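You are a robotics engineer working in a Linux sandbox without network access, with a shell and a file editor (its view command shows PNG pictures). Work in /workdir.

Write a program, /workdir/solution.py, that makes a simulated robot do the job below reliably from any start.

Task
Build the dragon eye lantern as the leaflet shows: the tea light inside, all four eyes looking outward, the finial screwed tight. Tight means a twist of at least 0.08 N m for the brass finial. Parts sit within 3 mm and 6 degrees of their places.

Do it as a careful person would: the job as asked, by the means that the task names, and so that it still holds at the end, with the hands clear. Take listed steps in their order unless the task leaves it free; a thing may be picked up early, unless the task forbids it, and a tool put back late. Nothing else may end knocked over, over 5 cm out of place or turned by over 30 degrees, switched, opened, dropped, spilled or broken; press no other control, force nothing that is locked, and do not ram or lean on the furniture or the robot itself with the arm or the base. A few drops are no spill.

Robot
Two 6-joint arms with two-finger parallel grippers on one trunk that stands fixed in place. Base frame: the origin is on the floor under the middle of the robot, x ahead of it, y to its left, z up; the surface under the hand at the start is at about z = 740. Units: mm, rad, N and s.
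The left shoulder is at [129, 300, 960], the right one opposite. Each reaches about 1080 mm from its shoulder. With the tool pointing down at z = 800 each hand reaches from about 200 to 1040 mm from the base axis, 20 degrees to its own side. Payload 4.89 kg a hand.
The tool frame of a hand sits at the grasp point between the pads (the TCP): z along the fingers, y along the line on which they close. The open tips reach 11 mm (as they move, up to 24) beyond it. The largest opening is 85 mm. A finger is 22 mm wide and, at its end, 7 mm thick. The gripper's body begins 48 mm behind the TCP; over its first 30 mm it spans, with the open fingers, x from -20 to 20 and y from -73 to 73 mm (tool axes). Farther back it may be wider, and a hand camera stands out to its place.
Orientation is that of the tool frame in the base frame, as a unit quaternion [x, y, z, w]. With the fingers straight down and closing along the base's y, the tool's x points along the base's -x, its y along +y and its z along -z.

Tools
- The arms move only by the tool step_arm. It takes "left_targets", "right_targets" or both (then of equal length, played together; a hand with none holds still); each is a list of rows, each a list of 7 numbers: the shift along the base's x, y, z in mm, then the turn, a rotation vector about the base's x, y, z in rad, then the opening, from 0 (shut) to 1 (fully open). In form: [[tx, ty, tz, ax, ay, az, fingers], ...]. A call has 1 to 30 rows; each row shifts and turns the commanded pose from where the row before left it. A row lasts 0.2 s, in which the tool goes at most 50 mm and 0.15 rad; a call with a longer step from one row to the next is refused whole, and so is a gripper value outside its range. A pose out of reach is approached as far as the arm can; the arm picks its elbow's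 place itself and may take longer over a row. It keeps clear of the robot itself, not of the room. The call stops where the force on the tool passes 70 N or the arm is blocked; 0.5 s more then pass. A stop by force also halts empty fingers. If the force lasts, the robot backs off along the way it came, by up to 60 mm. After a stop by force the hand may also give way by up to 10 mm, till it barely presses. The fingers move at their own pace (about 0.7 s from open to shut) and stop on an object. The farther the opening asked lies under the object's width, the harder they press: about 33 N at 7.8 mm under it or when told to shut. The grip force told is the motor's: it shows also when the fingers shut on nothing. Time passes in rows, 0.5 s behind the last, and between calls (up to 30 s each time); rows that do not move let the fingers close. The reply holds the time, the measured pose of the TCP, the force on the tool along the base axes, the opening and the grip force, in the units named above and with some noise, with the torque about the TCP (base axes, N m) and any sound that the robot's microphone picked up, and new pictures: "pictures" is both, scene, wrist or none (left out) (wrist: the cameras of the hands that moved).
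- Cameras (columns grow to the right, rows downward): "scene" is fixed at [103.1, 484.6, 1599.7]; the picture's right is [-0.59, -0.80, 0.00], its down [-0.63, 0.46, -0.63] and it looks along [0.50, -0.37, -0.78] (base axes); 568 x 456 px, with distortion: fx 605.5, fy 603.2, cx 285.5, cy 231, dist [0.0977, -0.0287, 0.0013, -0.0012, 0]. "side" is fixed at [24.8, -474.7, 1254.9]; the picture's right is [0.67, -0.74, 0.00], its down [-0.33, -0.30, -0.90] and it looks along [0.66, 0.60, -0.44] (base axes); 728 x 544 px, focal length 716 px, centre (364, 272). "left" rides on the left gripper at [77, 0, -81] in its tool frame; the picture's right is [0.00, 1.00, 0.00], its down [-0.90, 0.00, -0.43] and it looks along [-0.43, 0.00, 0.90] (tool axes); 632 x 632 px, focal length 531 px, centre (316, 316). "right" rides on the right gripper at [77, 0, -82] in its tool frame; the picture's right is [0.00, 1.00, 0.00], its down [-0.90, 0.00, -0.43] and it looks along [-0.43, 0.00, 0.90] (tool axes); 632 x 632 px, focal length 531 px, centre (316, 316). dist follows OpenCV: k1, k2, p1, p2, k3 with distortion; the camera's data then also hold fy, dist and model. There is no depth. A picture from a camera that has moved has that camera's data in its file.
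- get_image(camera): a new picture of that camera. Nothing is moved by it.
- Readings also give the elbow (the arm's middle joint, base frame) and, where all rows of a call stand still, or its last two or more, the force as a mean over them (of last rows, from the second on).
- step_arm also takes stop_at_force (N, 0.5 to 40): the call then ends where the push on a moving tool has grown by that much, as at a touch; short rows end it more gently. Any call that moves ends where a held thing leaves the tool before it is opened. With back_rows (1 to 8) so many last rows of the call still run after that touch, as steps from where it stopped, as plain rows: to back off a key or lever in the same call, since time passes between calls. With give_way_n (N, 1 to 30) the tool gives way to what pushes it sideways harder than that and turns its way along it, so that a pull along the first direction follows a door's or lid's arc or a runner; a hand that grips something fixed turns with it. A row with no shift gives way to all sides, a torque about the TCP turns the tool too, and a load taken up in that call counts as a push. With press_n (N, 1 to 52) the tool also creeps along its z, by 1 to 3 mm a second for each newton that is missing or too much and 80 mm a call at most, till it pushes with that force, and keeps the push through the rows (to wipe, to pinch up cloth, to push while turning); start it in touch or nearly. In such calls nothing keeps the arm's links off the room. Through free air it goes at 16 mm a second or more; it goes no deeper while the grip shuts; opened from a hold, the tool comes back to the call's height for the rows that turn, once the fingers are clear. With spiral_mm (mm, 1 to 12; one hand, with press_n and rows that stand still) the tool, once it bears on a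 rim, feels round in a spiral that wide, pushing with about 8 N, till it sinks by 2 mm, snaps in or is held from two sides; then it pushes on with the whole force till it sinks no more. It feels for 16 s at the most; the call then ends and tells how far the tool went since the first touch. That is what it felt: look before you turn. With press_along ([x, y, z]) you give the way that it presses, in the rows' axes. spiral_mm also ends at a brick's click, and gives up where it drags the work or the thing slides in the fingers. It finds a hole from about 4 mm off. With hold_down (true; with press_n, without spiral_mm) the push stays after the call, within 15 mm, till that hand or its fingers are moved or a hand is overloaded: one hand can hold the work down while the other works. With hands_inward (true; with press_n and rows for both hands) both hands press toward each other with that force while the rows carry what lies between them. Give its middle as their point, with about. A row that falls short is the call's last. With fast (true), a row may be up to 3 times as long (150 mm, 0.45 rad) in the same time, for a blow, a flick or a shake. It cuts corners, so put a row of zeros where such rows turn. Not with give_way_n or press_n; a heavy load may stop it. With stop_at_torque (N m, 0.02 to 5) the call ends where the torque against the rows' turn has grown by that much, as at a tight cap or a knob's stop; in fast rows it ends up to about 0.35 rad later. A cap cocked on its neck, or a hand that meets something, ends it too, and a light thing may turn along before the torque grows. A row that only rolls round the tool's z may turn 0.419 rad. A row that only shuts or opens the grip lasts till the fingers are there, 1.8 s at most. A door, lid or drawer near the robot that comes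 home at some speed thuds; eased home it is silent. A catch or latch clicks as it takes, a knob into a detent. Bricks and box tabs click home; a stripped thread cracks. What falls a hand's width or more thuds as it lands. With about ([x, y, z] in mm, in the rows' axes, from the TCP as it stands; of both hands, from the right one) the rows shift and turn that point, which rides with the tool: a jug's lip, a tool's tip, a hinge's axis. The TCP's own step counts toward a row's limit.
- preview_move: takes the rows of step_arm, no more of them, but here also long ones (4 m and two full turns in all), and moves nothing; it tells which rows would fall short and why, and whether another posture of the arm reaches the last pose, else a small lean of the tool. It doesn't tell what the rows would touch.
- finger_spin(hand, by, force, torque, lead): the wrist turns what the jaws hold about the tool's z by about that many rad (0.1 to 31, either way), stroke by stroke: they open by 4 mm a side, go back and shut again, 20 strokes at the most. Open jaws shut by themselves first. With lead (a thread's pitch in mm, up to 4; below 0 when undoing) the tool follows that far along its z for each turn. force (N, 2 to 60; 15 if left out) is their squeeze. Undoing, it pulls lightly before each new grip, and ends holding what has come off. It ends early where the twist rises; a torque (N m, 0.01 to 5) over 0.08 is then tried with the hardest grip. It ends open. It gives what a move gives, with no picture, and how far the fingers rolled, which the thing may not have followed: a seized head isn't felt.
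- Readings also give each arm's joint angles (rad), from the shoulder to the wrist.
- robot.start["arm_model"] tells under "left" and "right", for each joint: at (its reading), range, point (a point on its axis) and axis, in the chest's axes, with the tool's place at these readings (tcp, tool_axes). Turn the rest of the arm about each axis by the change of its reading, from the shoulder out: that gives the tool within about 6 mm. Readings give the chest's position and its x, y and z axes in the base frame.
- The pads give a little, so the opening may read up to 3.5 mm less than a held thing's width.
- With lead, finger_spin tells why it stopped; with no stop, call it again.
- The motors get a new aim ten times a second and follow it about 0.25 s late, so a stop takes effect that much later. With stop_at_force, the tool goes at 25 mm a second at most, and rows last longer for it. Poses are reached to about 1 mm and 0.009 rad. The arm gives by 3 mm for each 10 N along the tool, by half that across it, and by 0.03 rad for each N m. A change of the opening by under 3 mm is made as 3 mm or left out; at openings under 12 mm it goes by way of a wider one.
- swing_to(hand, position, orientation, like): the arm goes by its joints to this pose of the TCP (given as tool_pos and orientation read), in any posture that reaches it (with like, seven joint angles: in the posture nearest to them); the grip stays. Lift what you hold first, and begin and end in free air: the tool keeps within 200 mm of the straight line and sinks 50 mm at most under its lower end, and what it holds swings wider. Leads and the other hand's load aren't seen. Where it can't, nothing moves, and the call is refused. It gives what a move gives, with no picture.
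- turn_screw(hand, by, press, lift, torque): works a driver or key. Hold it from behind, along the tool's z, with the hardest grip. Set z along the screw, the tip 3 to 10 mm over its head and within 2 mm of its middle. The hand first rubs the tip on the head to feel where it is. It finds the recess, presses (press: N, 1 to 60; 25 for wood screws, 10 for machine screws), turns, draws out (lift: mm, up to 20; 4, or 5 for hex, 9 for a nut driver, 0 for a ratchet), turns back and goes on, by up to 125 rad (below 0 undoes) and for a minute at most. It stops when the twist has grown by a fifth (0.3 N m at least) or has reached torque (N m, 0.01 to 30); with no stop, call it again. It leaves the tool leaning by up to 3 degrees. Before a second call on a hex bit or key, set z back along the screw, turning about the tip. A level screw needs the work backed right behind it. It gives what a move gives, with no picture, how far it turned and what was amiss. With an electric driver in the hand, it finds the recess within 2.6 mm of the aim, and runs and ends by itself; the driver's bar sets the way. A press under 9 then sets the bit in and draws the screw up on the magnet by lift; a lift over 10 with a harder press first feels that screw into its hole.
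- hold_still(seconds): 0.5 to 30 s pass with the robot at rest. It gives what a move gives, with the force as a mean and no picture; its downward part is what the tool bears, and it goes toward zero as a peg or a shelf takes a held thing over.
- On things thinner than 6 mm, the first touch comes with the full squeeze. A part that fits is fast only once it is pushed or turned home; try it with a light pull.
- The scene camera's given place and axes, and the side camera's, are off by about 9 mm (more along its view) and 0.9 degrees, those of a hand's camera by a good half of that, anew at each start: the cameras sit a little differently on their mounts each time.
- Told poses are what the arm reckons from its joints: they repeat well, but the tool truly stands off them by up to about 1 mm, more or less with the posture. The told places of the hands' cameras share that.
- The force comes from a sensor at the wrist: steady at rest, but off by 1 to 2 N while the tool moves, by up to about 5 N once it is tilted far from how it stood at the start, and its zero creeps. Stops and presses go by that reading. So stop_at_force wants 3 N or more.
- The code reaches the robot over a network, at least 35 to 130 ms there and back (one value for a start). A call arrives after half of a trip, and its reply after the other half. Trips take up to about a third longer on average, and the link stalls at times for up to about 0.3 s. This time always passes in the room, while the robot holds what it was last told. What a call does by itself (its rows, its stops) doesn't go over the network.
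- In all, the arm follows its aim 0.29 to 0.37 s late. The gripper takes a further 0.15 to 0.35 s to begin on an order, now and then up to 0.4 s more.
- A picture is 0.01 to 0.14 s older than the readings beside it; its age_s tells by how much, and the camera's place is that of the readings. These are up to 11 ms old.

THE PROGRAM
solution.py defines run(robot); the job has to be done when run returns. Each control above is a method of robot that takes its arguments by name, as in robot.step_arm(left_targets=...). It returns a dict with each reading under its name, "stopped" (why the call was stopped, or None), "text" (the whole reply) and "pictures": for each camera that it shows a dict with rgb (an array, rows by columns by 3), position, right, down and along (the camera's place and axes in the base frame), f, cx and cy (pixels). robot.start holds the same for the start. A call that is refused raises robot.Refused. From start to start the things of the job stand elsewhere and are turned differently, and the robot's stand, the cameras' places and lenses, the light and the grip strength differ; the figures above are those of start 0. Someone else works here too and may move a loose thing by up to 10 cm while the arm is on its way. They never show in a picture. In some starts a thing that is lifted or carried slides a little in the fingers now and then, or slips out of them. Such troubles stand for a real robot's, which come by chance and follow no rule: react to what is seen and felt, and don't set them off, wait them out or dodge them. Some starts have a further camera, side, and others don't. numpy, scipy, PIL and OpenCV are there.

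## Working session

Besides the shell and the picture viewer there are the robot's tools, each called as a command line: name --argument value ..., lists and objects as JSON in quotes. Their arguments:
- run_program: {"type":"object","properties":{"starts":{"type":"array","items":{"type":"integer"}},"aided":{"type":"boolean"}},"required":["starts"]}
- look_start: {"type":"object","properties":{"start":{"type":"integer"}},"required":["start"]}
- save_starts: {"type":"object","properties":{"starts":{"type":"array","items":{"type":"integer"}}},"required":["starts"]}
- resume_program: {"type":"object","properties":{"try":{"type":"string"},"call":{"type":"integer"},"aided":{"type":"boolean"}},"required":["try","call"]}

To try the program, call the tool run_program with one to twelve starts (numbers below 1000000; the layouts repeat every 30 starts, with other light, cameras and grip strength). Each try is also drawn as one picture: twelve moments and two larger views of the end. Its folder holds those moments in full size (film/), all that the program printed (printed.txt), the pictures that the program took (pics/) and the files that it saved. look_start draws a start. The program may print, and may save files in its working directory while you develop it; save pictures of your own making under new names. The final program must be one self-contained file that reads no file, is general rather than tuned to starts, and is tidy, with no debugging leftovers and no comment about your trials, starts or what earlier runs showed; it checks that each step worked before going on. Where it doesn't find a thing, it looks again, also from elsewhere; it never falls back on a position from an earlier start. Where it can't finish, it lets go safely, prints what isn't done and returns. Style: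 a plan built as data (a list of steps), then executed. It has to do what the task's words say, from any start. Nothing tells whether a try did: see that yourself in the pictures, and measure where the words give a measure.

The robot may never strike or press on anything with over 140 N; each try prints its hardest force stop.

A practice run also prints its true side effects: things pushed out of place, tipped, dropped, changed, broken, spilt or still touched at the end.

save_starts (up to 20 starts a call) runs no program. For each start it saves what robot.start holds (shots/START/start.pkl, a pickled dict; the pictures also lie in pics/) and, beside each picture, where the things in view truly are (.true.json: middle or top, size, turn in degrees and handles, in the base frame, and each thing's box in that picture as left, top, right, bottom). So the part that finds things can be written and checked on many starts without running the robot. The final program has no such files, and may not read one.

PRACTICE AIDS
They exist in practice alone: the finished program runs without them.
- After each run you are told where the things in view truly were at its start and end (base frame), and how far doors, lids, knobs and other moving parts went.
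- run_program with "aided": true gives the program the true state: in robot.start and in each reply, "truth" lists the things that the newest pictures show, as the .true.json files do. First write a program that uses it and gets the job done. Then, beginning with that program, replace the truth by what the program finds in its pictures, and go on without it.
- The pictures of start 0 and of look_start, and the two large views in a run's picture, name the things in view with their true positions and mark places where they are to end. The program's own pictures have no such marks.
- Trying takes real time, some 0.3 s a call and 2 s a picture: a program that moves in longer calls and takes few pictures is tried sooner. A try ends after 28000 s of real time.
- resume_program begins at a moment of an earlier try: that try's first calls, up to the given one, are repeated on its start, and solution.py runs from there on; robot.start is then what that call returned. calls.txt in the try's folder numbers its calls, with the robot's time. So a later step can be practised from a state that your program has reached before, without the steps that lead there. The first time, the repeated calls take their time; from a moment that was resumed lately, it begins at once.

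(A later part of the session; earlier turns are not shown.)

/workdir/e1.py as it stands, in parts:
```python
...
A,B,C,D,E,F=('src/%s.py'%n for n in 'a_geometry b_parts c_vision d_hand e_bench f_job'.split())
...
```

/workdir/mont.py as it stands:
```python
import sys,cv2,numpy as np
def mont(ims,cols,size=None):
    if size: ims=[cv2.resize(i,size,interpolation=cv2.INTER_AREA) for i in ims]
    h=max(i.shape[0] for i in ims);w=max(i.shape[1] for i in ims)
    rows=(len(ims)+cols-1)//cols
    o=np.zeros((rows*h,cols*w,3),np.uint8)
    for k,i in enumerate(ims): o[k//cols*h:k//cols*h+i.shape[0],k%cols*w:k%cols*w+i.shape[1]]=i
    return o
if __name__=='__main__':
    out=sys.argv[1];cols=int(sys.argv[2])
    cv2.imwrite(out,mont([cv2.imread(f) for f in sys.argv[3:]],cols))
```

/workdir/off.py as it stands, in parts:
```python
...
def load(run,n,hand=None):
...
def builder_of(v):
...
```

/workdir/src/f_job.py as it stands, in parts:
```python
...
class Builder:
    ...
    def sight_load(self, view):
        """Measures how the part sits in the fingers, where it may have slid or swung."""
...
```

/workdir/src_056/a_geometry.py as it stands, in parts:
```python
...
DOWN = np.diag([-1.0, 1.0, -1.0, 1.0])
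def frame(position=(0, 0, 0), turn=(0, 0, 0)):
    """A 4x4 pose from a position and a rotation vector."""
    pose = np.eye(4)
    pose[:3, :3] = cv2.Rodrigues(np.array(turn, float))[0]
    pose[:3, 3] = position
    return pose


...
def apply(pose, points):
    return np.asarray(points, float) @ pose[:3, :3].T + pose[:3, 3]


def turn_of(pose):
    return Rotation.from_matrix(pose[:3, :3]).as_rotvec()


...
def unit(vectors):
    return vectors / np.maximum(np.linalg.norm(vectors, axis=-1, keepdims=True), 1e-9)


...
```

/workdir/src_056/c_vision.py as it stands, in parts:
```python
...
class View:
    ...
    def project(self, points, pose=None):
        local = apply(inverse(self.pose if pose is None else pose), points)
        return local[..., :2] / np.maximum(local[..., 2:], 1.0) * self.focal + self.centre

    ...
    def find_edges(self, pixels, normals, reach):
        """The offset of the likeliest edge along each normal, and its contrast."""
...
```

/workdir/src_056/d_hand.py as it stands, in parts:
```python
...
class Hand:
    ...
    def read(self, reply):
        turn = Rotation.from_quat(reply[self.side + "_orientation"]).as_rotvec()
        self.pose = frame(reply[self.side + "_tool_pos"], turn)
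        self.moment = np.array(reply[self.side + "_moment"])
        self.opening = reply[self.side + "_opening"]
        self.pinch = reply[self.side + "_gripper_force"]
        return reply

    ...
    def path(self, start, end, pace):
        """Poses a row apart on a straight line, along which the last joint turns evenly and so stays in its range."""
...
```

View /workdir/v/a.png

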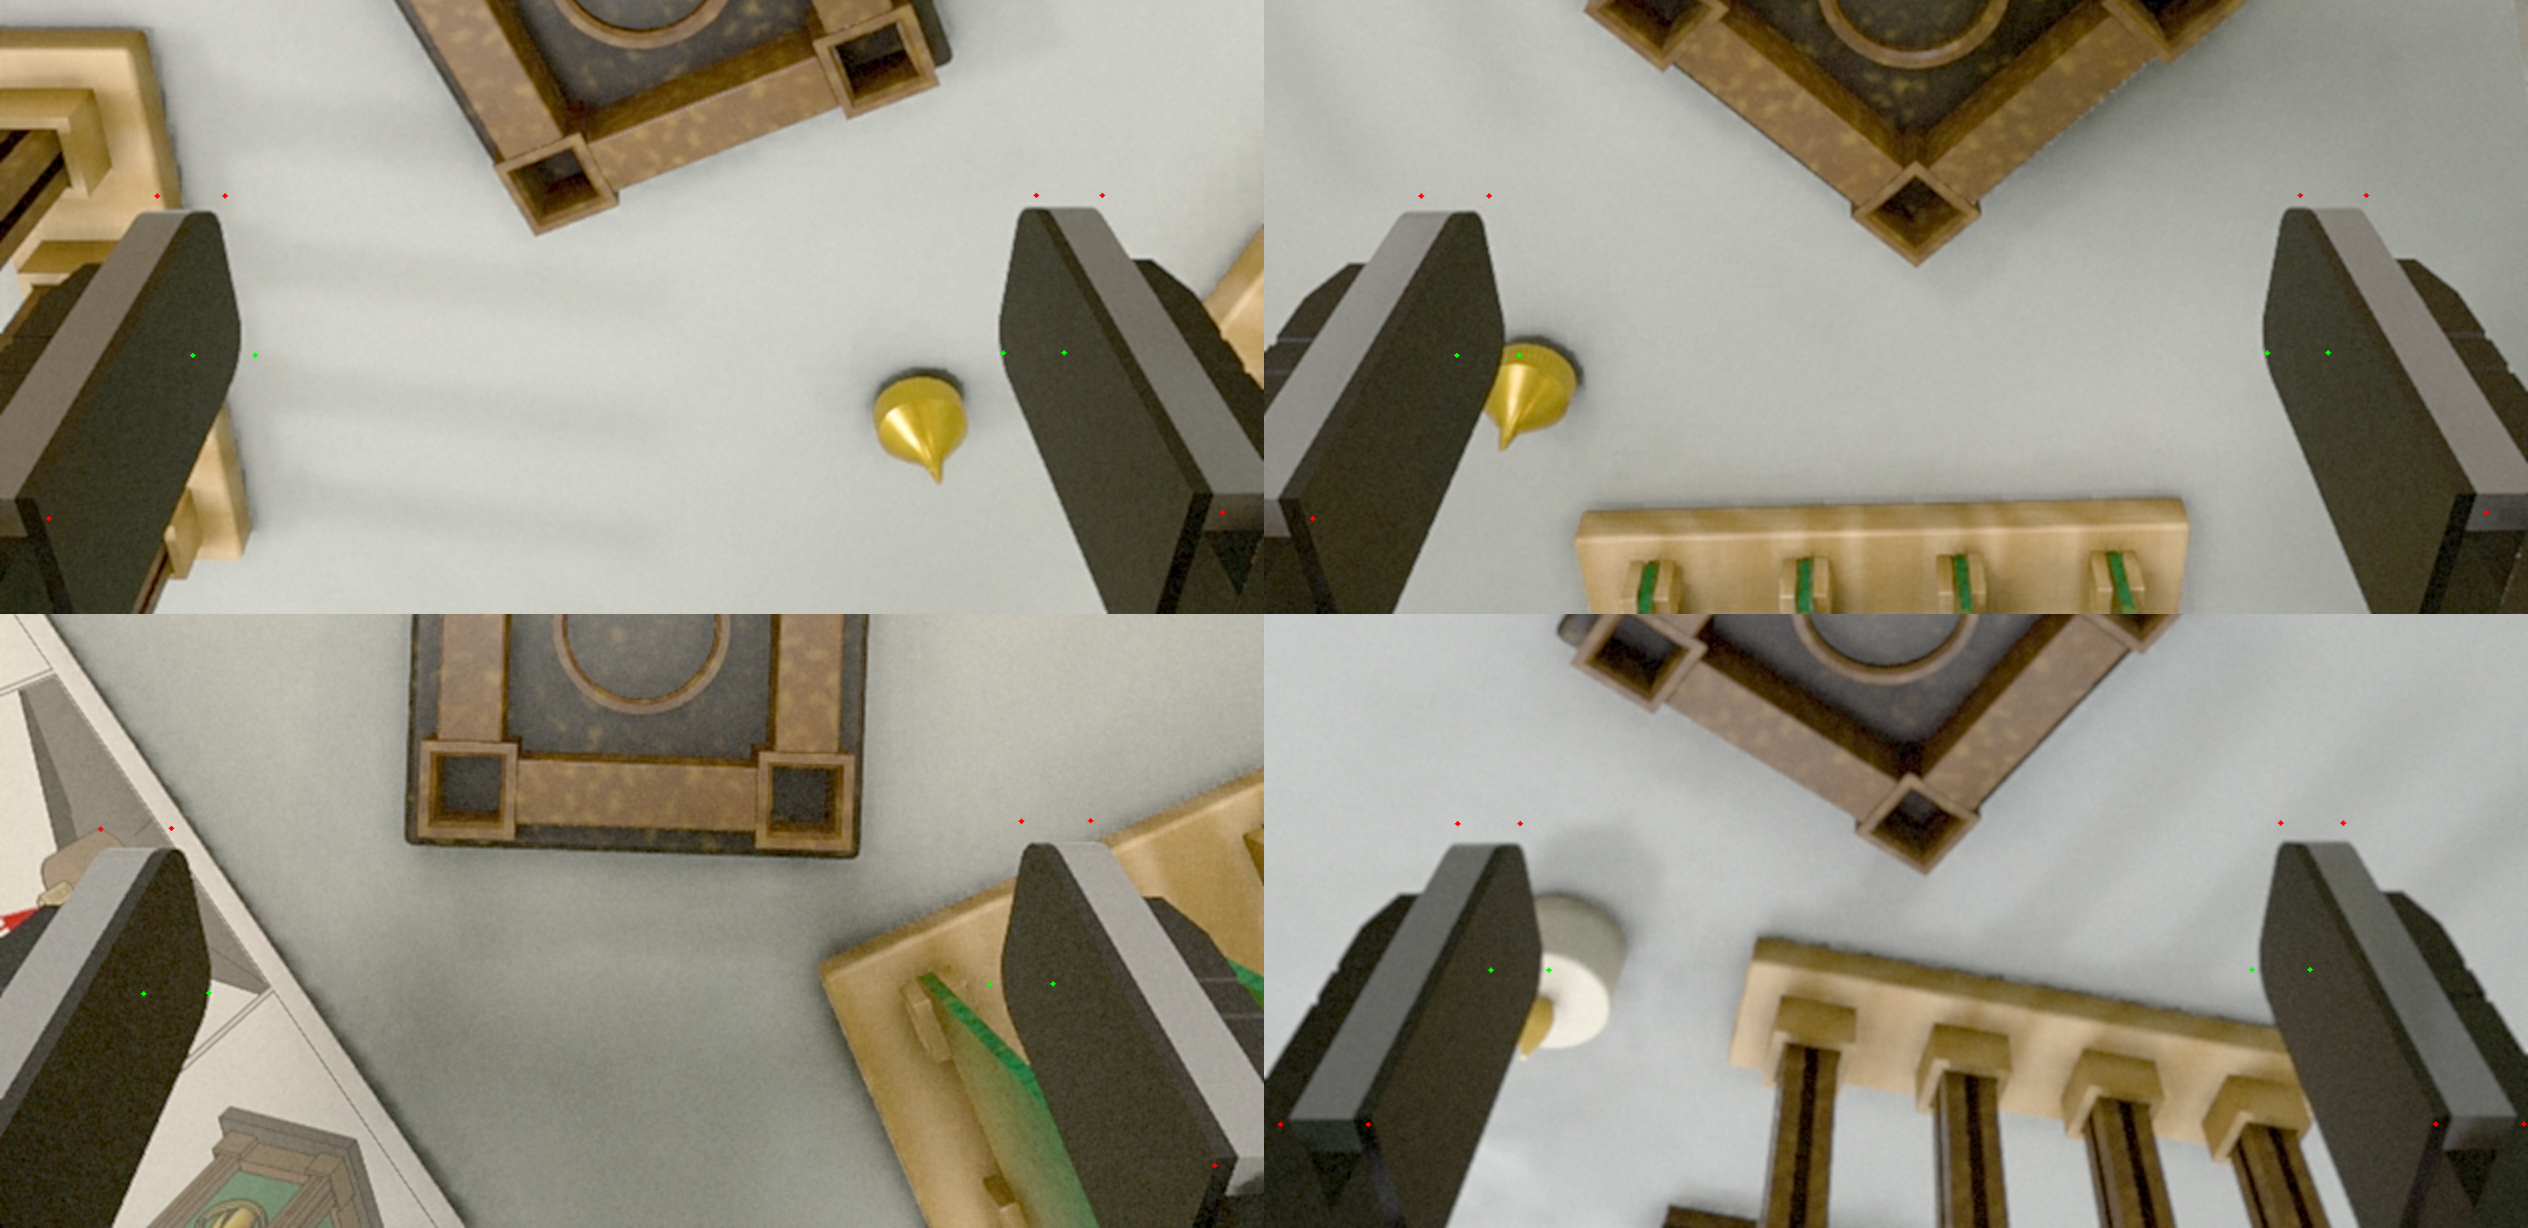

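```bash
cd /workdir && export OMP_NUM_THREADS=1 && cat > t_pad.py <<'E'
exec(open('off.py').read())
import os
runs=[r for r in sorted(glob.glob('runs/0[3-6]*')) if os.path.exists(r+'/v_011_.pkl') and os.path.exists(r+'/v_000_.pkl') and 'mount [' in open(r+'/log.txt').read()]
seen={};
for r in runs: seen[r.split('start')[1]]=r
runs=list(seen.values());print(len(runs))
EDGES={'low':([-11,42.5,-22],[-11,42.5,3],Y),'tip':([-6,42.5,11],[6,42.5,11],Z),'top':([10,44,10],[10,48.5,10],Z),'outer':([11,50,-22],[11,50,5],Y),'seam':([11,44.3,-22],[11,44.3,5],Y)}
out={}
for r in runs:
    try:
        err=load(r,11).hand.mount_error;vs=[load(r,n) for n in range(6,11)]
    except Exception as e: print(r,e);continue
    row=[]
    for name,(a,b,ax) in EDGES.items():
        for s in (1,-1):
            m=np.array([1,s,1]);P=np.linspace(a,b,12)*m;ds=[]
            for v in vs:
                v.hand.mount_error=err
                px=v.project(apply(v.tool,P));n=unit(px[-1]-px[0])@[[0,1],[-1,0]];rate=(v.project(apply(v.tool,P+ax*m))-px)@n
                ok=((px>12)&(px<620)).all(1)
                o,c=v.find_edges(px,np.tile(n,(12,1)),{'seam':6,'outer':8}.get(name,14));ds+=list((o/rate)[ok&(c>10)])
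            row.append(np.median(ds) if ds else np.nan)
    out[r]=row;print(r[5:],np.array(row),flush=True)
A=np.array(list(out.values()));print(np.nanmedian(A,0));print(np.nanstd(A,0));pickle.dump(list(out),open('padruns.pkl','wb'))
E
time python t_pad.py | tail -75
```

```text
033_start46 [ 0.47  0.32 -0.73  0.44 -0.75  0.29 -0.33 -0.56  0.35 -0.02]
033_start47 [-0.19  0.23 -1.47 -0.83 -2.98 -1.79 -1.19 -0.9  -0.55 -0.4 ]
034_start48 [ 0.45  0.23 -0.33 -0.3  -0.29 -0.78 -0.39 -0.56  0.2   0.04]
034_start49 [ 0.43  0.1  -0.18 -0.39 -0.55 -1.36 -0.56 -0.85 -0.12 -0.27]
034_start50 [ 0.23  0.62 -0.73  0.02 -0.96  0.25 -0.53 -0.23  0.13  0.36]
034_start51 [ 0.52 -0.13 -0.08  0.13 -0.18 -1.17 -0.47 -1.03  0.11 -0.39]
034_start52 [ 0.65  0.44  0.66 -1.89  0.97 -1.4  -0.25 -0.26  0.18  0.42]
034_start53 [ 0.05  0.74  0.93 -0.59  0.12  0.23 -0.75  0.03 -0.2   0.58]
035_start54 [-0.23  0.42 -0.14 -0.03 -1.73 -0.42 -1.15 -0.65 -0.41 -0.05]
035_start55 [ 0.58 -0.05 -0.    0.85  0.11 -0.26 -0.38 -1.    0.21 -0.39]
035_start56 [ 0.48  0.31 -0.22 -0.5  -0.12 -0.87 -0.4  -0.51  0.09  0.06]
035_start57 [-0.    0.95 -0.63 -2.46 -1.76 -1.45 -0.97  0.08 -0.33  0.56]
035_start58 [ 0.11 -0.2  -0.32  1.02 -1.22 -0.8  -0.97 -1.3  -0.36 -0.69]
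035_start59 [ 0.29 -0.12 -1.56  1.01 -1.8  -0.52 -0.62 -1.14  0.12 -0.51]
035_start60 [-0.05  0.47  0.09 -1.05 -1.24 -1.09 -0.99 -0.45 -0.45  0.07]
035_start61 [-0.31  0.71  0.9  -1.61 -0.82 -1.   -1.31 -0.19 -0.71  0.45]
035_start62 [ 0.15  0.3  -1.23 -0.3  -1.92 -0.91 -0.76 -0.72 -0.2  -0.26]
035_start63 [-0.14  0.52  0.96 -1.77 -0.42 -1.62 -1.12 -0.35 -0.52  0.4 ]
035_start64 [-0.19  0.22 -0.37 -0.19 -1.88 -0.93 -1.15   nan -0.39 -0.18]
035_start65 [ 0.12  0.08 -0.51 -0.31 -1.23 -1.41 -0.9  -0.89 -0.28 -0.24]
038_start66 [-0.2   0.31  0.21 -0.19 -1.35 -0.75 -1.23 -0.75 -0.47 -0.1 ]
038_start67 [ 0.31  0.06  0.61 -1.04 -0.06 -1.77 -0.7  -0.8  -0.14 -0.07]
038_start68 [-0.01  0.39 -0.25 -0.19 -1.33 -0.45 -0.94 -0.6  -0.3  -0.04]
038_start69 [-0.22  0.62  1.32 -2.2  -0.25 -1.91 -1.28 -0.29 -0.82  0.34]
038_start70 [-0.56  0.66  0.36 -1.26 -2.01 -1.15 -1.53 -0.34 -0.83  0.27]
038_start71 [ 0.28  0.32 -0.32 -0.37 -0.67 -0.7  -0.59 -0.56  0.05  0.06]
038_start72 [-0.07  1.09  1.52 -1.28  0.42  0.05 -0.85  0.32 -0.27  0.97]
038_start73 [ 0.2   0.68  0.07 -0.11 -0.19  0.46 -0.6  -0.17  0.01  0.39]
038_start74 [ 0.05  0.49  0.   -0.67 -1.01 -0.35 -0.82 -0.35 -0.21  0.17]
038_start75 [ 0.58  0.42 -0.09 -0.79  0.   -0.89 -0.3  -0.39  0.12  0.16]
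038_start76 [ 0.67 -0.36 -1.43  0.32 -1.36 -1.73 -0.35 -1.35  0.1  -0.84]
038_start77 [ 0.18  0.52 -0.54 -0.35 -1.2  -0.22 -0.65 -0.33  0.03  0.23]
043_start78 [ 0.44 -0.06  0.28  0.88  0.22 -0.32 -0.5  -0.97  0.11 -0.29]
043_start79 [-0.03  0.07 -0.45 -1.68 -1.8  -2.46 -1.1  -0.94 -0.51 -0.27]
044_start80 [ 0.11  0.84  0.3  -2.51 -0.27 -1.53 -0.72  0.14 -0.16  0.85]
043_start82 [-0.26  0.88  1.67 -2.52  0.06 -0.59 -1.22  0.05 -0.6   0.73]
043_start83 [-0.07  0.69  0.42 -1.36 -0.87 -0.78 -0.67 -0.22 -0.47  0.31]
044_start81 [ 0.76  0.2  -0.82 -0.02 -0.32 -0.25 -0.05 -0.62  0.5  -0.08]
045_start84 [-0.32  0.43  0.57 -0.56 -1.2  -0.86 -1.32 -0.58 -0.63  0.07]
045_start85 [ 0.46  0.32 -1.5  -0.49 -1.51 -0.89 -0.36 -0.57  0.23 -0.04]
045_start86 [-0.12  0.62 -0.41 -1.29 -1.68 -1.27 -1.06 -0.4  -0.47  0.23]
045_start87 [ 0.43 -0.19 -2.3   1.41 -2.11 -0.1  -0.44 -1.32  0.31 -0.77]
045_start88 [ 0.82 -0.11 -0.35 -0.61  0.09 -1.73 -0.15 -0.92  0.37 -0.22]
045_start89 [-0.43 -0.06  0.82  0.17 -1.47 -1.22 -1.6  -1.29 -0.84 -0.51]
045_start90 [ 0.56  0.34 -0.22  0.2   0.19 -0.15 -0.25 -0.44  0.26  0.07]
045_start91 [ 0.81 -0.81 -2.06  0.13 -1.41 -2.59 -0.25  0.19  0.34 -1.13]
045_start92 [-0.18  0.28 -0.26 -0.35 -1.75 -0.96 -1.21 -0.77 -0.5  -0.15]
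045_start93 [ 0.05  0.47  0.5  -1.39 -0.57 -1.39 -0.88 -0.41 -0.27  0.31]
045_start94 [ 0.26  0.79  0.03 -0.25 -0.15  0.31 -0.57 -0.06 -0.09  0.41]
045_start95 [ 0.12  0.43  0.17  0.04 -0.57 -0.07 -0.77 -0.51 -0.16  0.06]
053_start96 [-0.92  0.84  1.98 -2.18 -0.99 -1.46  0.56 -0.06 -1.34  0.6 ]
054_start108 [ 0.62 -0.76 -1.48  1.92 -1.23 -0.87 -0.41  0.02  0.26 -1.26]
054_start109 [ 0.18  0.53  0.24 -0.74 -0.01 -0.6  -0.69 -0.28 -0.07  0.43]
054_start110 [ 0.66  0.45 -1.04 -0.06 -0.25 -0.03 -0.08 -0.36  0.41  0.1 ]
054_start111 [ 0.47  0.09 -0.2  -0.4  -0.46 -1.05 -0.55 -0.81  0.1  -0.18]
054_start112 [ 0.33  0.18 -0.46 -0.5  -0.98 -1.21 -0.64 -0.82 -0.17 -0.31]
054_start126 [ 0.04  0.32  0.4  -1.03 -0.75 -1.43 -0.99 -0.65 -0.48 -0.06]
056_start113 [-0.27  0.51  0.11 -0.51 -1.55 -0.58 -1.2  -0.48 -0.53  0.13]
056_start114 [-0.08  0.63  1.47 -0.93  0.24 -0.44 -1.03 -0.25 -0.48  0.37]
056_start115 [ 0.21 -0.37 -0.66  1.33 -1.4  -0.72 -0.86 -1.46 -0.15 -0.81]
056_start116 [ 0.57  0.06 -0.07 -0.42  0.03 -1.17 -0.35 -0.8   0.17 -0.18]
056_start117 [ 0.04  0.25 -0.36  1.   -1.33  0.33 -0.89 -0.78 -0.16 -0.22]
056_start118 [-0.18  0.37  0.75 -1.25 -0.97 -1.49 -1.23 -0.66 -0.64  0.01]
056_start119 [ 0.33  0.61  0.07 -1.95 -0.19 -1.53 -0.56 -0.08 -0.1   0.56]
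056_start120 [ 0.63  0.2  -0.11 -0.65 -0.01 -1.2  -0.24 -0.61  0.23 -0.  ]
060_start121 [ 0.66  0.45  0.3  -0.7   0.66 -0.59 -0.21 -0.31  0.2   0.24]
060_start122 [ 0.75  0.38 -0.73 -0.5  -0.23 -0.45 -0.06 -0.4   0.36  0.09]
060_start123 [ 0.19  0.32 -0.05 -0.03 -0.75 -0.49 -0.82 -0.64 -0.16 -0.09]
060_start124 [ 0.09  0.19 -0.66  0.07 -1.65 -0.63 -0.87 -0.85 -0.24 -0.29]
060_start125 [ 0.44 -0.17 -2.11 -0.16 -2.21 -1.76 -0.57 -1.19 -0.01 -0.76]
060_start127 [ 0.45  0.48  0.37 -1.17  0.4  -1.03 -0.4  -0.25  0.11  0.42]
060_start128 [ 0.21  0.05 -0.93 -0.35 -1.72 -1.45 -0.82 -0.95 -0.3  -0.42]
060_start129 [-0.93  1.46  2.88 -2.2   0.27 -0.26  1.07  0.63 -1.39  1.12]
[ 0.19  0.34 -0.11 -0.4  -0.75 -0.8  -0.67 -0.56 -0.15  0.04]
[0.38 0.37 0.92 0.95 0.79 0.67 0.44 0.41 0.4  0.43]
real	0m7.843s
user	0m5.966s
sys	0m0.255s
```

```bash
cd /workdir && export OMP_NUM_THREADS=1 && cat > t_pad2.py <<'E'
exec(open('off.py').read())
from scipy.optimize import least_squares
runs=pickle.load(open('padruns.pkl','rb'))
# edges: ends a,b; each end may move along ax
EDGES={'low':([-11,42.76,-22],[-11,42.76,3],Y),'tip':([-6,42.76,10.75],[6,42.76,10.75],Z),'top':([10,44,9.2],[10,48.5,9.2],Z),'outer':([11,49.4,-22],[11,49.4,5],Y),'seam':([11,44.25,-22],[11,44.25,5],Y)}
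COUNT={'low':24,'tip':10,'top':5,'outer':24,'seam':24}
def samples(q):
    P=[];D=[];I=[];T=[]
    for i,(name,(a,b,ax)) in enumerate(EDGES.items()):
        a,b=a+q[2*i]*ax,b+q[2*i+1]*ax
        for s in (1,-1):
            m=np.array([1,s,1]);n=COUNT[name];P.append(np.linspace(a,b,n)*m);D.append(np.tile(unit(b-a)*m,(n,1)));I+=[i]*n
    return np.concatenate(P),np.concatenate(D),np.array(I)
def proj(v,err,P): return v.project(P,v.hand.mount@err)
def measure(vs,err,q,reach):
    P,D,I=samples(q);px=proj(vs[0],err,P);n=unit(proj(vs[0],err,P+D)-px)@[[0,1],[-1,0]]
    oc=np.array([v.find_edges(px,n,reach) for v in vs]);ok=((px>6)&(px<626)).all(1)
    return n,(px*n).sum(1)+np.median(oc[:,0],0),np.minimum(np.median(oc[:,1],0)/25,1)*ok
def fit(vs,err0,q):
    x=np.zeros(6);S=np.array([4,4,8,.01,.01,.01]);E=lambda x:err0@frame(x[:3]*S[:3],x[3:]*S[3:]);P=samples(q)[0]
    for reach in (10,6,4,3,2,2):
        n,line,w=measure(vs,E(x),q,reach)
        f=lambda x:((proj(vs[0],E(x),P)*n).sum(1)-line)*np.sqrt(w)
        x=least_squares(lambda x:np.r_[f(x),0.1*x],x,loss='cauchy',f_scale=0.3*reach).x
    return E(x),(n,line,w),f(x)
data=[]
for r in runs:
    vs=[load(r,n) for n in range(6,11)]
    for v in vs: v.image=v.image.astype(np.float32);v.d=None
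    data.append((r,vs,load(r,11).hand.mount_error))
q=np.zeros(10)
for it in range(3):
    fits=[fit(vs,e,q) for r,vs,e in data]
    d=np.array([np.r_[(inverse(e)@f[0])[:3,3],np.degrees(turn_of(inverse(e)@f[0]))] for (r,vs,e),f in zip(data,fits)])
    print('mean',np.median(d,0),'std',d.std(0),'rms px',np.median([np.sqrt((f[2]**2).mean()) for f in fits]),flush=True)
    g=np.median(d,0);G=inverse(frame(g[:3],np.radians(g[3:])))
    def res(q):
        P=samples(q)[0]
        return np.concatenate([((proj(vs[0],f[0]@G,P)*f[1][0]).sum(1)-f[1][1])*np.sqrt(f[1][2]) for (r,vs,e),f in zip(data,fits)])
    q=least_squares(res,q,loss='cauchy',f_scale=1).x;print(q,flush=True)
for (r,vs,e),row,f in list(zip(data,d,fits))[-24:]: print(r[5:],row,np.sqrt((f[2]**2).mean()).round(2))
pickle.dump({r:f[0] for (r,vs,e),f in zip(data,fits)},open('paderr.pkl','wb'))
E
time python t_pad2.py
```

```text
mean [ 0.04  0.64 -0.61  0.29 -0.02 -0.  ] std [0.82 0.41 0.41 0.1  0.18 0.34] rms px 0.27479590976771134
[-0.01  0.01  0.54  0.56  0.01  0.08 -0.02 -0.12 -0.   -0.02]
mean [ 0.04  0.02 -0.01  0.02 -0.01 -0.04] std [0.83 0.41 0.41 0.08 0.19 0.34] rms px 0.12903334398208033
[-0.01  0.    0.54  0.55 -0.01  0.06 -0.03 -0.12 -0.01 -0.03]
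mean [ 0.04  0.02 -0.    0.01 -0.01 -0.04] std [0.83 0.41 0.41 0.08 0.19 0.34] rms px 0.12851812289071976
[-0.01  0.    0.55  0.55  0.    0.07 -0.03 -0.12 -0.   -0.02]
045_start95 [-0.22  0.33 -0.43  0.07  0.07 -0.2 ] 0.08
053_start96 [ 1.65 -0.02 -0.49  0.16 -0.25  0.24] 0.18
054_start108 [-1.03 -0.67 -0.64 -0.18  0.06 -0.17] 0.09
054_start109 [ 1.07  0.18  0.2  -0.07 -0.32  0.25] 0.21
054_start110 [-0.44  0.77  0.27  0.17  0.08 -0.11] 0.18
054_start111 [-0.21 -0.02  0.08 -0.02  0.13  0.19] 0.08
054_start112 [-0.19 -0.15  0.03  0.03  0.1   0.07] 0.29
054_start126 [ 0.67 -0.07 -0.16  0.08 -0.11  0.27] 0.19
056_start113 [-0.07 -0.17 -0.11 -0.01  0.04 -0.34] 0.1
056_start114 [ 0.92  0.22 -0.53 -0.03 -0.11  0.29] 0.09
056_start115 [-0.61 -0.23 -0.82  0.05  0.   -0.25] 0.1
056_start116 [ 0.09  0.1  -0.02 -0.03  0.06  0.42] 0.1
056_start117 [-0.95  0.05 -0.57 -0.01  0.18 -0.63] 0.1
056_start118 [ 0.5  -0.3  -0.24 -0.01 -0.    0.2 ] 0.09
056_start119 [ 1.68  0.6   0.71  0.2  -0.37  0.63] 0.09
056_start120 [ 0.48  0.25  0.22  0.06 -0.11  0.44] 0.25
060_start121 [ 0.85  0.62  0.11  0.06 -0.19  0.5 ] 0.21
060_start122 [ 0.27  0.23  0.57 -0.08 -0.13  0.12] 0.23
060_start123 [-0.19 -0.08 -0.13 -0.07  0.06 -0.12] 0.11
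060_start124 [-0.65 -0.27 -0.11 -0.04  0.17 -0.33] 0.1
060_start125 [-0.67 -0.7   0.44 -0.02  0.09 -0.17] 0.25
060_start127 [ 1.25  0.52  0.28  0.08 -0.27  0.59] 0.1
060_start128 [ 0.07 -0.65  0.24 -0.09 -0.1  -0.05] 0.22
060_start129 [ 3.33  0.46 -0.64  0.06 -0.85  0.38] 0.12
real	0m21.443s
user	0m19.265s
sys	0m2.024s
```

```bash
cd /workdir && export OMP_NUM_THREADS=1 && cat > t_pad3.py <<'E'
exec(open('off.py').read())
import re
PE=pickle.load(open('paderr.pkl','rb'));runs=list(PE)[int(sys.argv[1])::2][-26:]
R={}
for r in runs:
    lines=open(r+'/log.txt').read().split('\n');last=None;after=False
    for i,l in enumerate(lines):
        if l.startswith('PICK'): after=True;plain=l.rstrip().endswith(('rot [0. 0. 0.]','180.]'))
        m=re.match(r'  look (\d+) ',l)
        if m: last=int(m[1])
        if l.startswith('    load') and after:
            after=False
            if not plain: continue
            for tag in 'base','pads':
                v=load(r,last)
                if tag=='pads': v.hand.mount_error=PE[r]
                b=builder_of(v);fits=[];bf=best_fit
                def best_fit(*a,**k): fits.append(bf(*a,**k));return fits[-1]
                try: b.sight_load(v)
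                except Trouble: pass
                best_fit=bf;H=b.held@DOWN;t=np.degrees(turn_of(b.held@inverse(v.d['state']['held'])));f=fits[-1]
                R.setdefault((b.load.kind.name,tag),[]).append([f.edges,f.telling,H[1,3],t[0],t[2],H[0,3],(b.held-v.d['state']['held'])[2,3]])
                if f.edges<0.6 or r.endswith('129'): print(r,last,b.load.kind.name,tag,np.array(R[b.load.kind.name,tag][-1]),flush=True)
pickle.dump(R,open(f'padres{sys.argv[1]}.pkl','wb'))
E
(python t_pad3.py 0 > o0.txt 2>&1 &) ; timeout 560 python t_pad3.py 1 > o1.txt 2>&1; sleep 15; cat o0.txt o1.txt | cut -c1-150; python - <<'E'
import pickle,numpy as np
np.set_printoptions(precision=2,suppress=True,linewidth=200)
A,B=[pickle.load(open(f'/workdir/padres{i}.pkl','rb')) for i in (0,1)]
for k in sorted(A):
    a=np.array(A[k]+B[k]);print(k,len(a),'e',np.percentile(a[:,0],[2,10,50]),'t',np.percentile(a[:,1],[2,10,50]),'y,rx,rz,x,dz med',np.median(a[:,2:],0),'spread',1.48*np.median(np.abs(a[:,2:]-np.median(a[:,2:],0)),0))
E
```

```text
runs/038_start76 63 pane pads [ 0.54  0.63  0.46 -0.22  0.09  0.46  9.59]
runs/045_start88 43 pane base [ 0.59  0.62 -0.31  0.06 -0.16 -0.71  0.52]
runs/045_start88 53 pane base [ 0.6   0.66 -0.54  0.22 -0.16 -0.06 -0.6 ]
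runs/038_start69 43 pane base [ 0.53  0.54 -0.93  0.14 -0.35  0.53  2.77]
runs/038_start69 48 pane base [ 0.44  0.48 -0.9  -0.02 -0.1  -2.    8.65]
runs/045_start87 48 pane base [ 0.5   0.55  1.08 -0.12  0.26  0.02  1.35]
runs/056_start119 46 pane base [ 0.59  0.64 -0.57 -0.06 -0.31  0.56 -0.48]Traceback (most recent call last):
  File "<stdin>", line 3, in <module>
FileNotFoundError: [Errno 2] No such file or directory: '/workdir/padres0.pkl'
```

```bash
cd /workdir && export OMP_NUM_THREADS=1 && pgrep -af t_pad3; sed -i 's/\[-26:\]/[-22:]/' t_pad3.py; nohup python t_pad3.py 1 > o1.txt 2>&1 &
cd /workdir; sleep 500; cat o0.txt o1.txt | cut -c1-150; ls padres*
```

```text
runs/038_start76 63 pane pads [ 0.54  0.63  0.46 -0.22  0.09  0.46  9.59]
runs/045_start88 43 pane base [ 0.59  0.62 -0.31  0.06 -0.16 -0.71  0.52]
runs/045_start88 53 pane base [ 0.6   0.66 -0.54  0.22 -0.16 -0.06 -0.6 ]
runs/060_start129 13 tea light base [ 0.56  0.57 -1.01  0.07 -0.    0.36 -0.46]
runs/060_start129 13 tea light pads [ 0.74  0.72  0.05  0.02 -0.    0.24 -1.04]
runs/060_start129 18 post base [ 0.81  0.79 -0.48 -0.59 -0.07  0.34  0.04]
runs/060_start129 18 post pads [ 0.94  0.91  0.24 -0.13  0.02  0.43 -0.71]
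runs/060_start129 23 post base [ 0.75  0.71 -0.38 -0.61 -0.07  0.56  0.12]
runs/060_start129 23 post pads [ 0.93  0.9   0.37 -0.21  0.02  0.62 -0.59]
runs/060_start129 28 post base [ 0.74  0.66 -0.63 -0.43 -0.06 -0.27 -0.2 ]
runs/060_start129 28 post pads [ 0.9   0.83  0.11  0.01  0.02 -0.15 -1.05]
runs/060_start129 33 post base [ 0.81  0.73 -0.47 -0.62 -0.06 -0.28  0.19]
runs/060_start129 33 post pads [ 0.91  0.84  0.23 -0.12  0.01 -0.16 -0.52]
runs/060_start129 38 post base [ 0.71  0.62 -0.57 -0.47 -0.05  0.26  3.64]
runs/060_start129 38 post pads [ 0.91  0.85  0.14 -0.01  0.03  0.03 -0.73]
runs/060_start129 43 pane base [ 0.44  0.56 -0.92  0.21 -0.15 -0.03 -0.2 ]
runs/060_start129 43 pane pads [ 0.85  0.8   0.07 -0.08  0.02 -0.   -0.97]
runs/060_start129 48 pane base [ 0.47  0.58 -0.92  0.19 -0.17  0.09 -1.18]
runs/060_start129 48 pane pads [ 0.96  0.9   0.07 -0.08  0.01  0.13 -1.99]
runs/060_start129 62 pane base [ 0.44  0.5  -0.96  0.21 -0.15 -0.41 -0.92]
runs/060_start129 62 pane pads [ 0.9   0.89  0.08 -0.1  -0.   -0.45 -1.02]
runs/060_start129 67 pane base [ 0.43  0.51 -1.2  -0.   -0.07 -4.61 14.67]
runs/060_start129 67 pane pads [ 0.88  0.9   0.01 -0.05  0.01 -0.11 -1.06]
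runs/060_start129 119 pane base [ 0.44  0.54 -0.94  0.21 -0.19 -1.45  5.1 ]
runs/060_start129 119 pane pads [ 0.86  0.85  0.04 -0.08  0.04  0.17 -1.07]
runs/045_start87 48 pane base [ 0.5   0.55  1.08 -0.12  0.26  0.02  1.35]
runs/056_start119 46 pane base [ 0.59  0.64 -0.57 -0.06 -0.31  0.56 -0.48]
padres0.pkl
padres1.pkl
```

```bash
cd /workdir && cat > t_pad4.py <<'E'
import pickle,numpy as np
np.set_printoptions(precision=2,suppress=True,linewidth=200)
A,B=[pickle.load(open(f'/workdir/padres{i}.pkl','rb')) for i in (0,1)]
for k in sorted(A):
    a=np.array(A[k]+B[k]);print(k,len(a),'e',np.percentile(a[:,0],[2,10,50]),'t',np.percentile(a[:,1],[2,10,50]),'y,rx,rz,x,dz med',np.median(a[:,2:],0),'spread',1.48*np.median(np.abs(a[:,2:]-np.median(a[:,2:],0)),0))
E
python t_pad4.py
```

```text
('finial', 'base') 53 e [0.77 0.78 0.9 ] t [0.68 0.77 0.87] y,rx,rz,x,dz med [-0.06 -0.    0.   -0.18  0.31] spread [0.3  0.03 0.   0.31 0.42]
('finial', 'pads') 53 e [0.77 0.8  0.9 ] t [0.72 0.79 0.88] y,rx,rz,x,dz med [ 0.01  0.    0.   -0.15  0.27] spread [0.02 0.03 0.   0.28 0.37]
('pane', 'base') 185 e [0.46 0.69 0.85] t [0.55 0.7  0.82] y,rx,rz,x,dz med [-0.11 -0.   -0.04  0.16 -0.17] spread [0.4  0.12 0.29 0.55 0.6 ]
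('pane', 'pads') 185 e [0.7  0.78 0.88] t [0.71 0.75 0.86] y,rx,rz,x,dz med [-0.   -0.01 -0.01  0.22 -0.22] spread [0.15 0.12 0.03 0.47 0.56]
('post', 'base') 187 e [0.73 0.8  0.88] t [0.65 0.73 0.81] y,rx,rz,x,dz med [-0.03 -0.07 -0.01  0.21  0.26] spread [0.35 0.27 0.02 0.39 0.32]
('post', 'pads') 187 e [0.76 0.81 0.89] t [0.64 0.74 0.82] y,rx,rz,x,dz med [ 0.08 -0.05  0.    0.23  0.22] spread [0.4  0.3  0.02 0.44 0.42]
('roof', 'base') 55 e [0.64 0.7  0.76] t [0.64 0.69 0.77] y,rx,rz,x,dz med [-0.11 -0.03  0.01  0.09  0.06] spread [0.38 0.13 0.14 0.53 0.22]
('roof', 'pads') 55 e [0.65 0.69 0.76] t [0.65 0.71 0.77] y,rx,rz,x,dz med [ 0.04 -0.05  0.15  0.08 -0.01] spread [0.09 0.11 0.52 0.41 0.5 ]
('tea light', 'base') 60 e [0.63 0.69 0.82] t [0.59 0.68 0.8 ] y,rx,rz,x,dz med [-0.02 -0.    0.    0.09 -0.34] spread [0.33 0.04 0.   0.68 0.45]
('tea light', 'pads') 60 e [0.69 0.71 0.82] t [0.67 0.69 0.8 ] y,rx,rz,x,dz med [ 0.02  0.01 -0.    0.05 -0.43] spread [0.04 0.03 0.   0.55 0.48]
```

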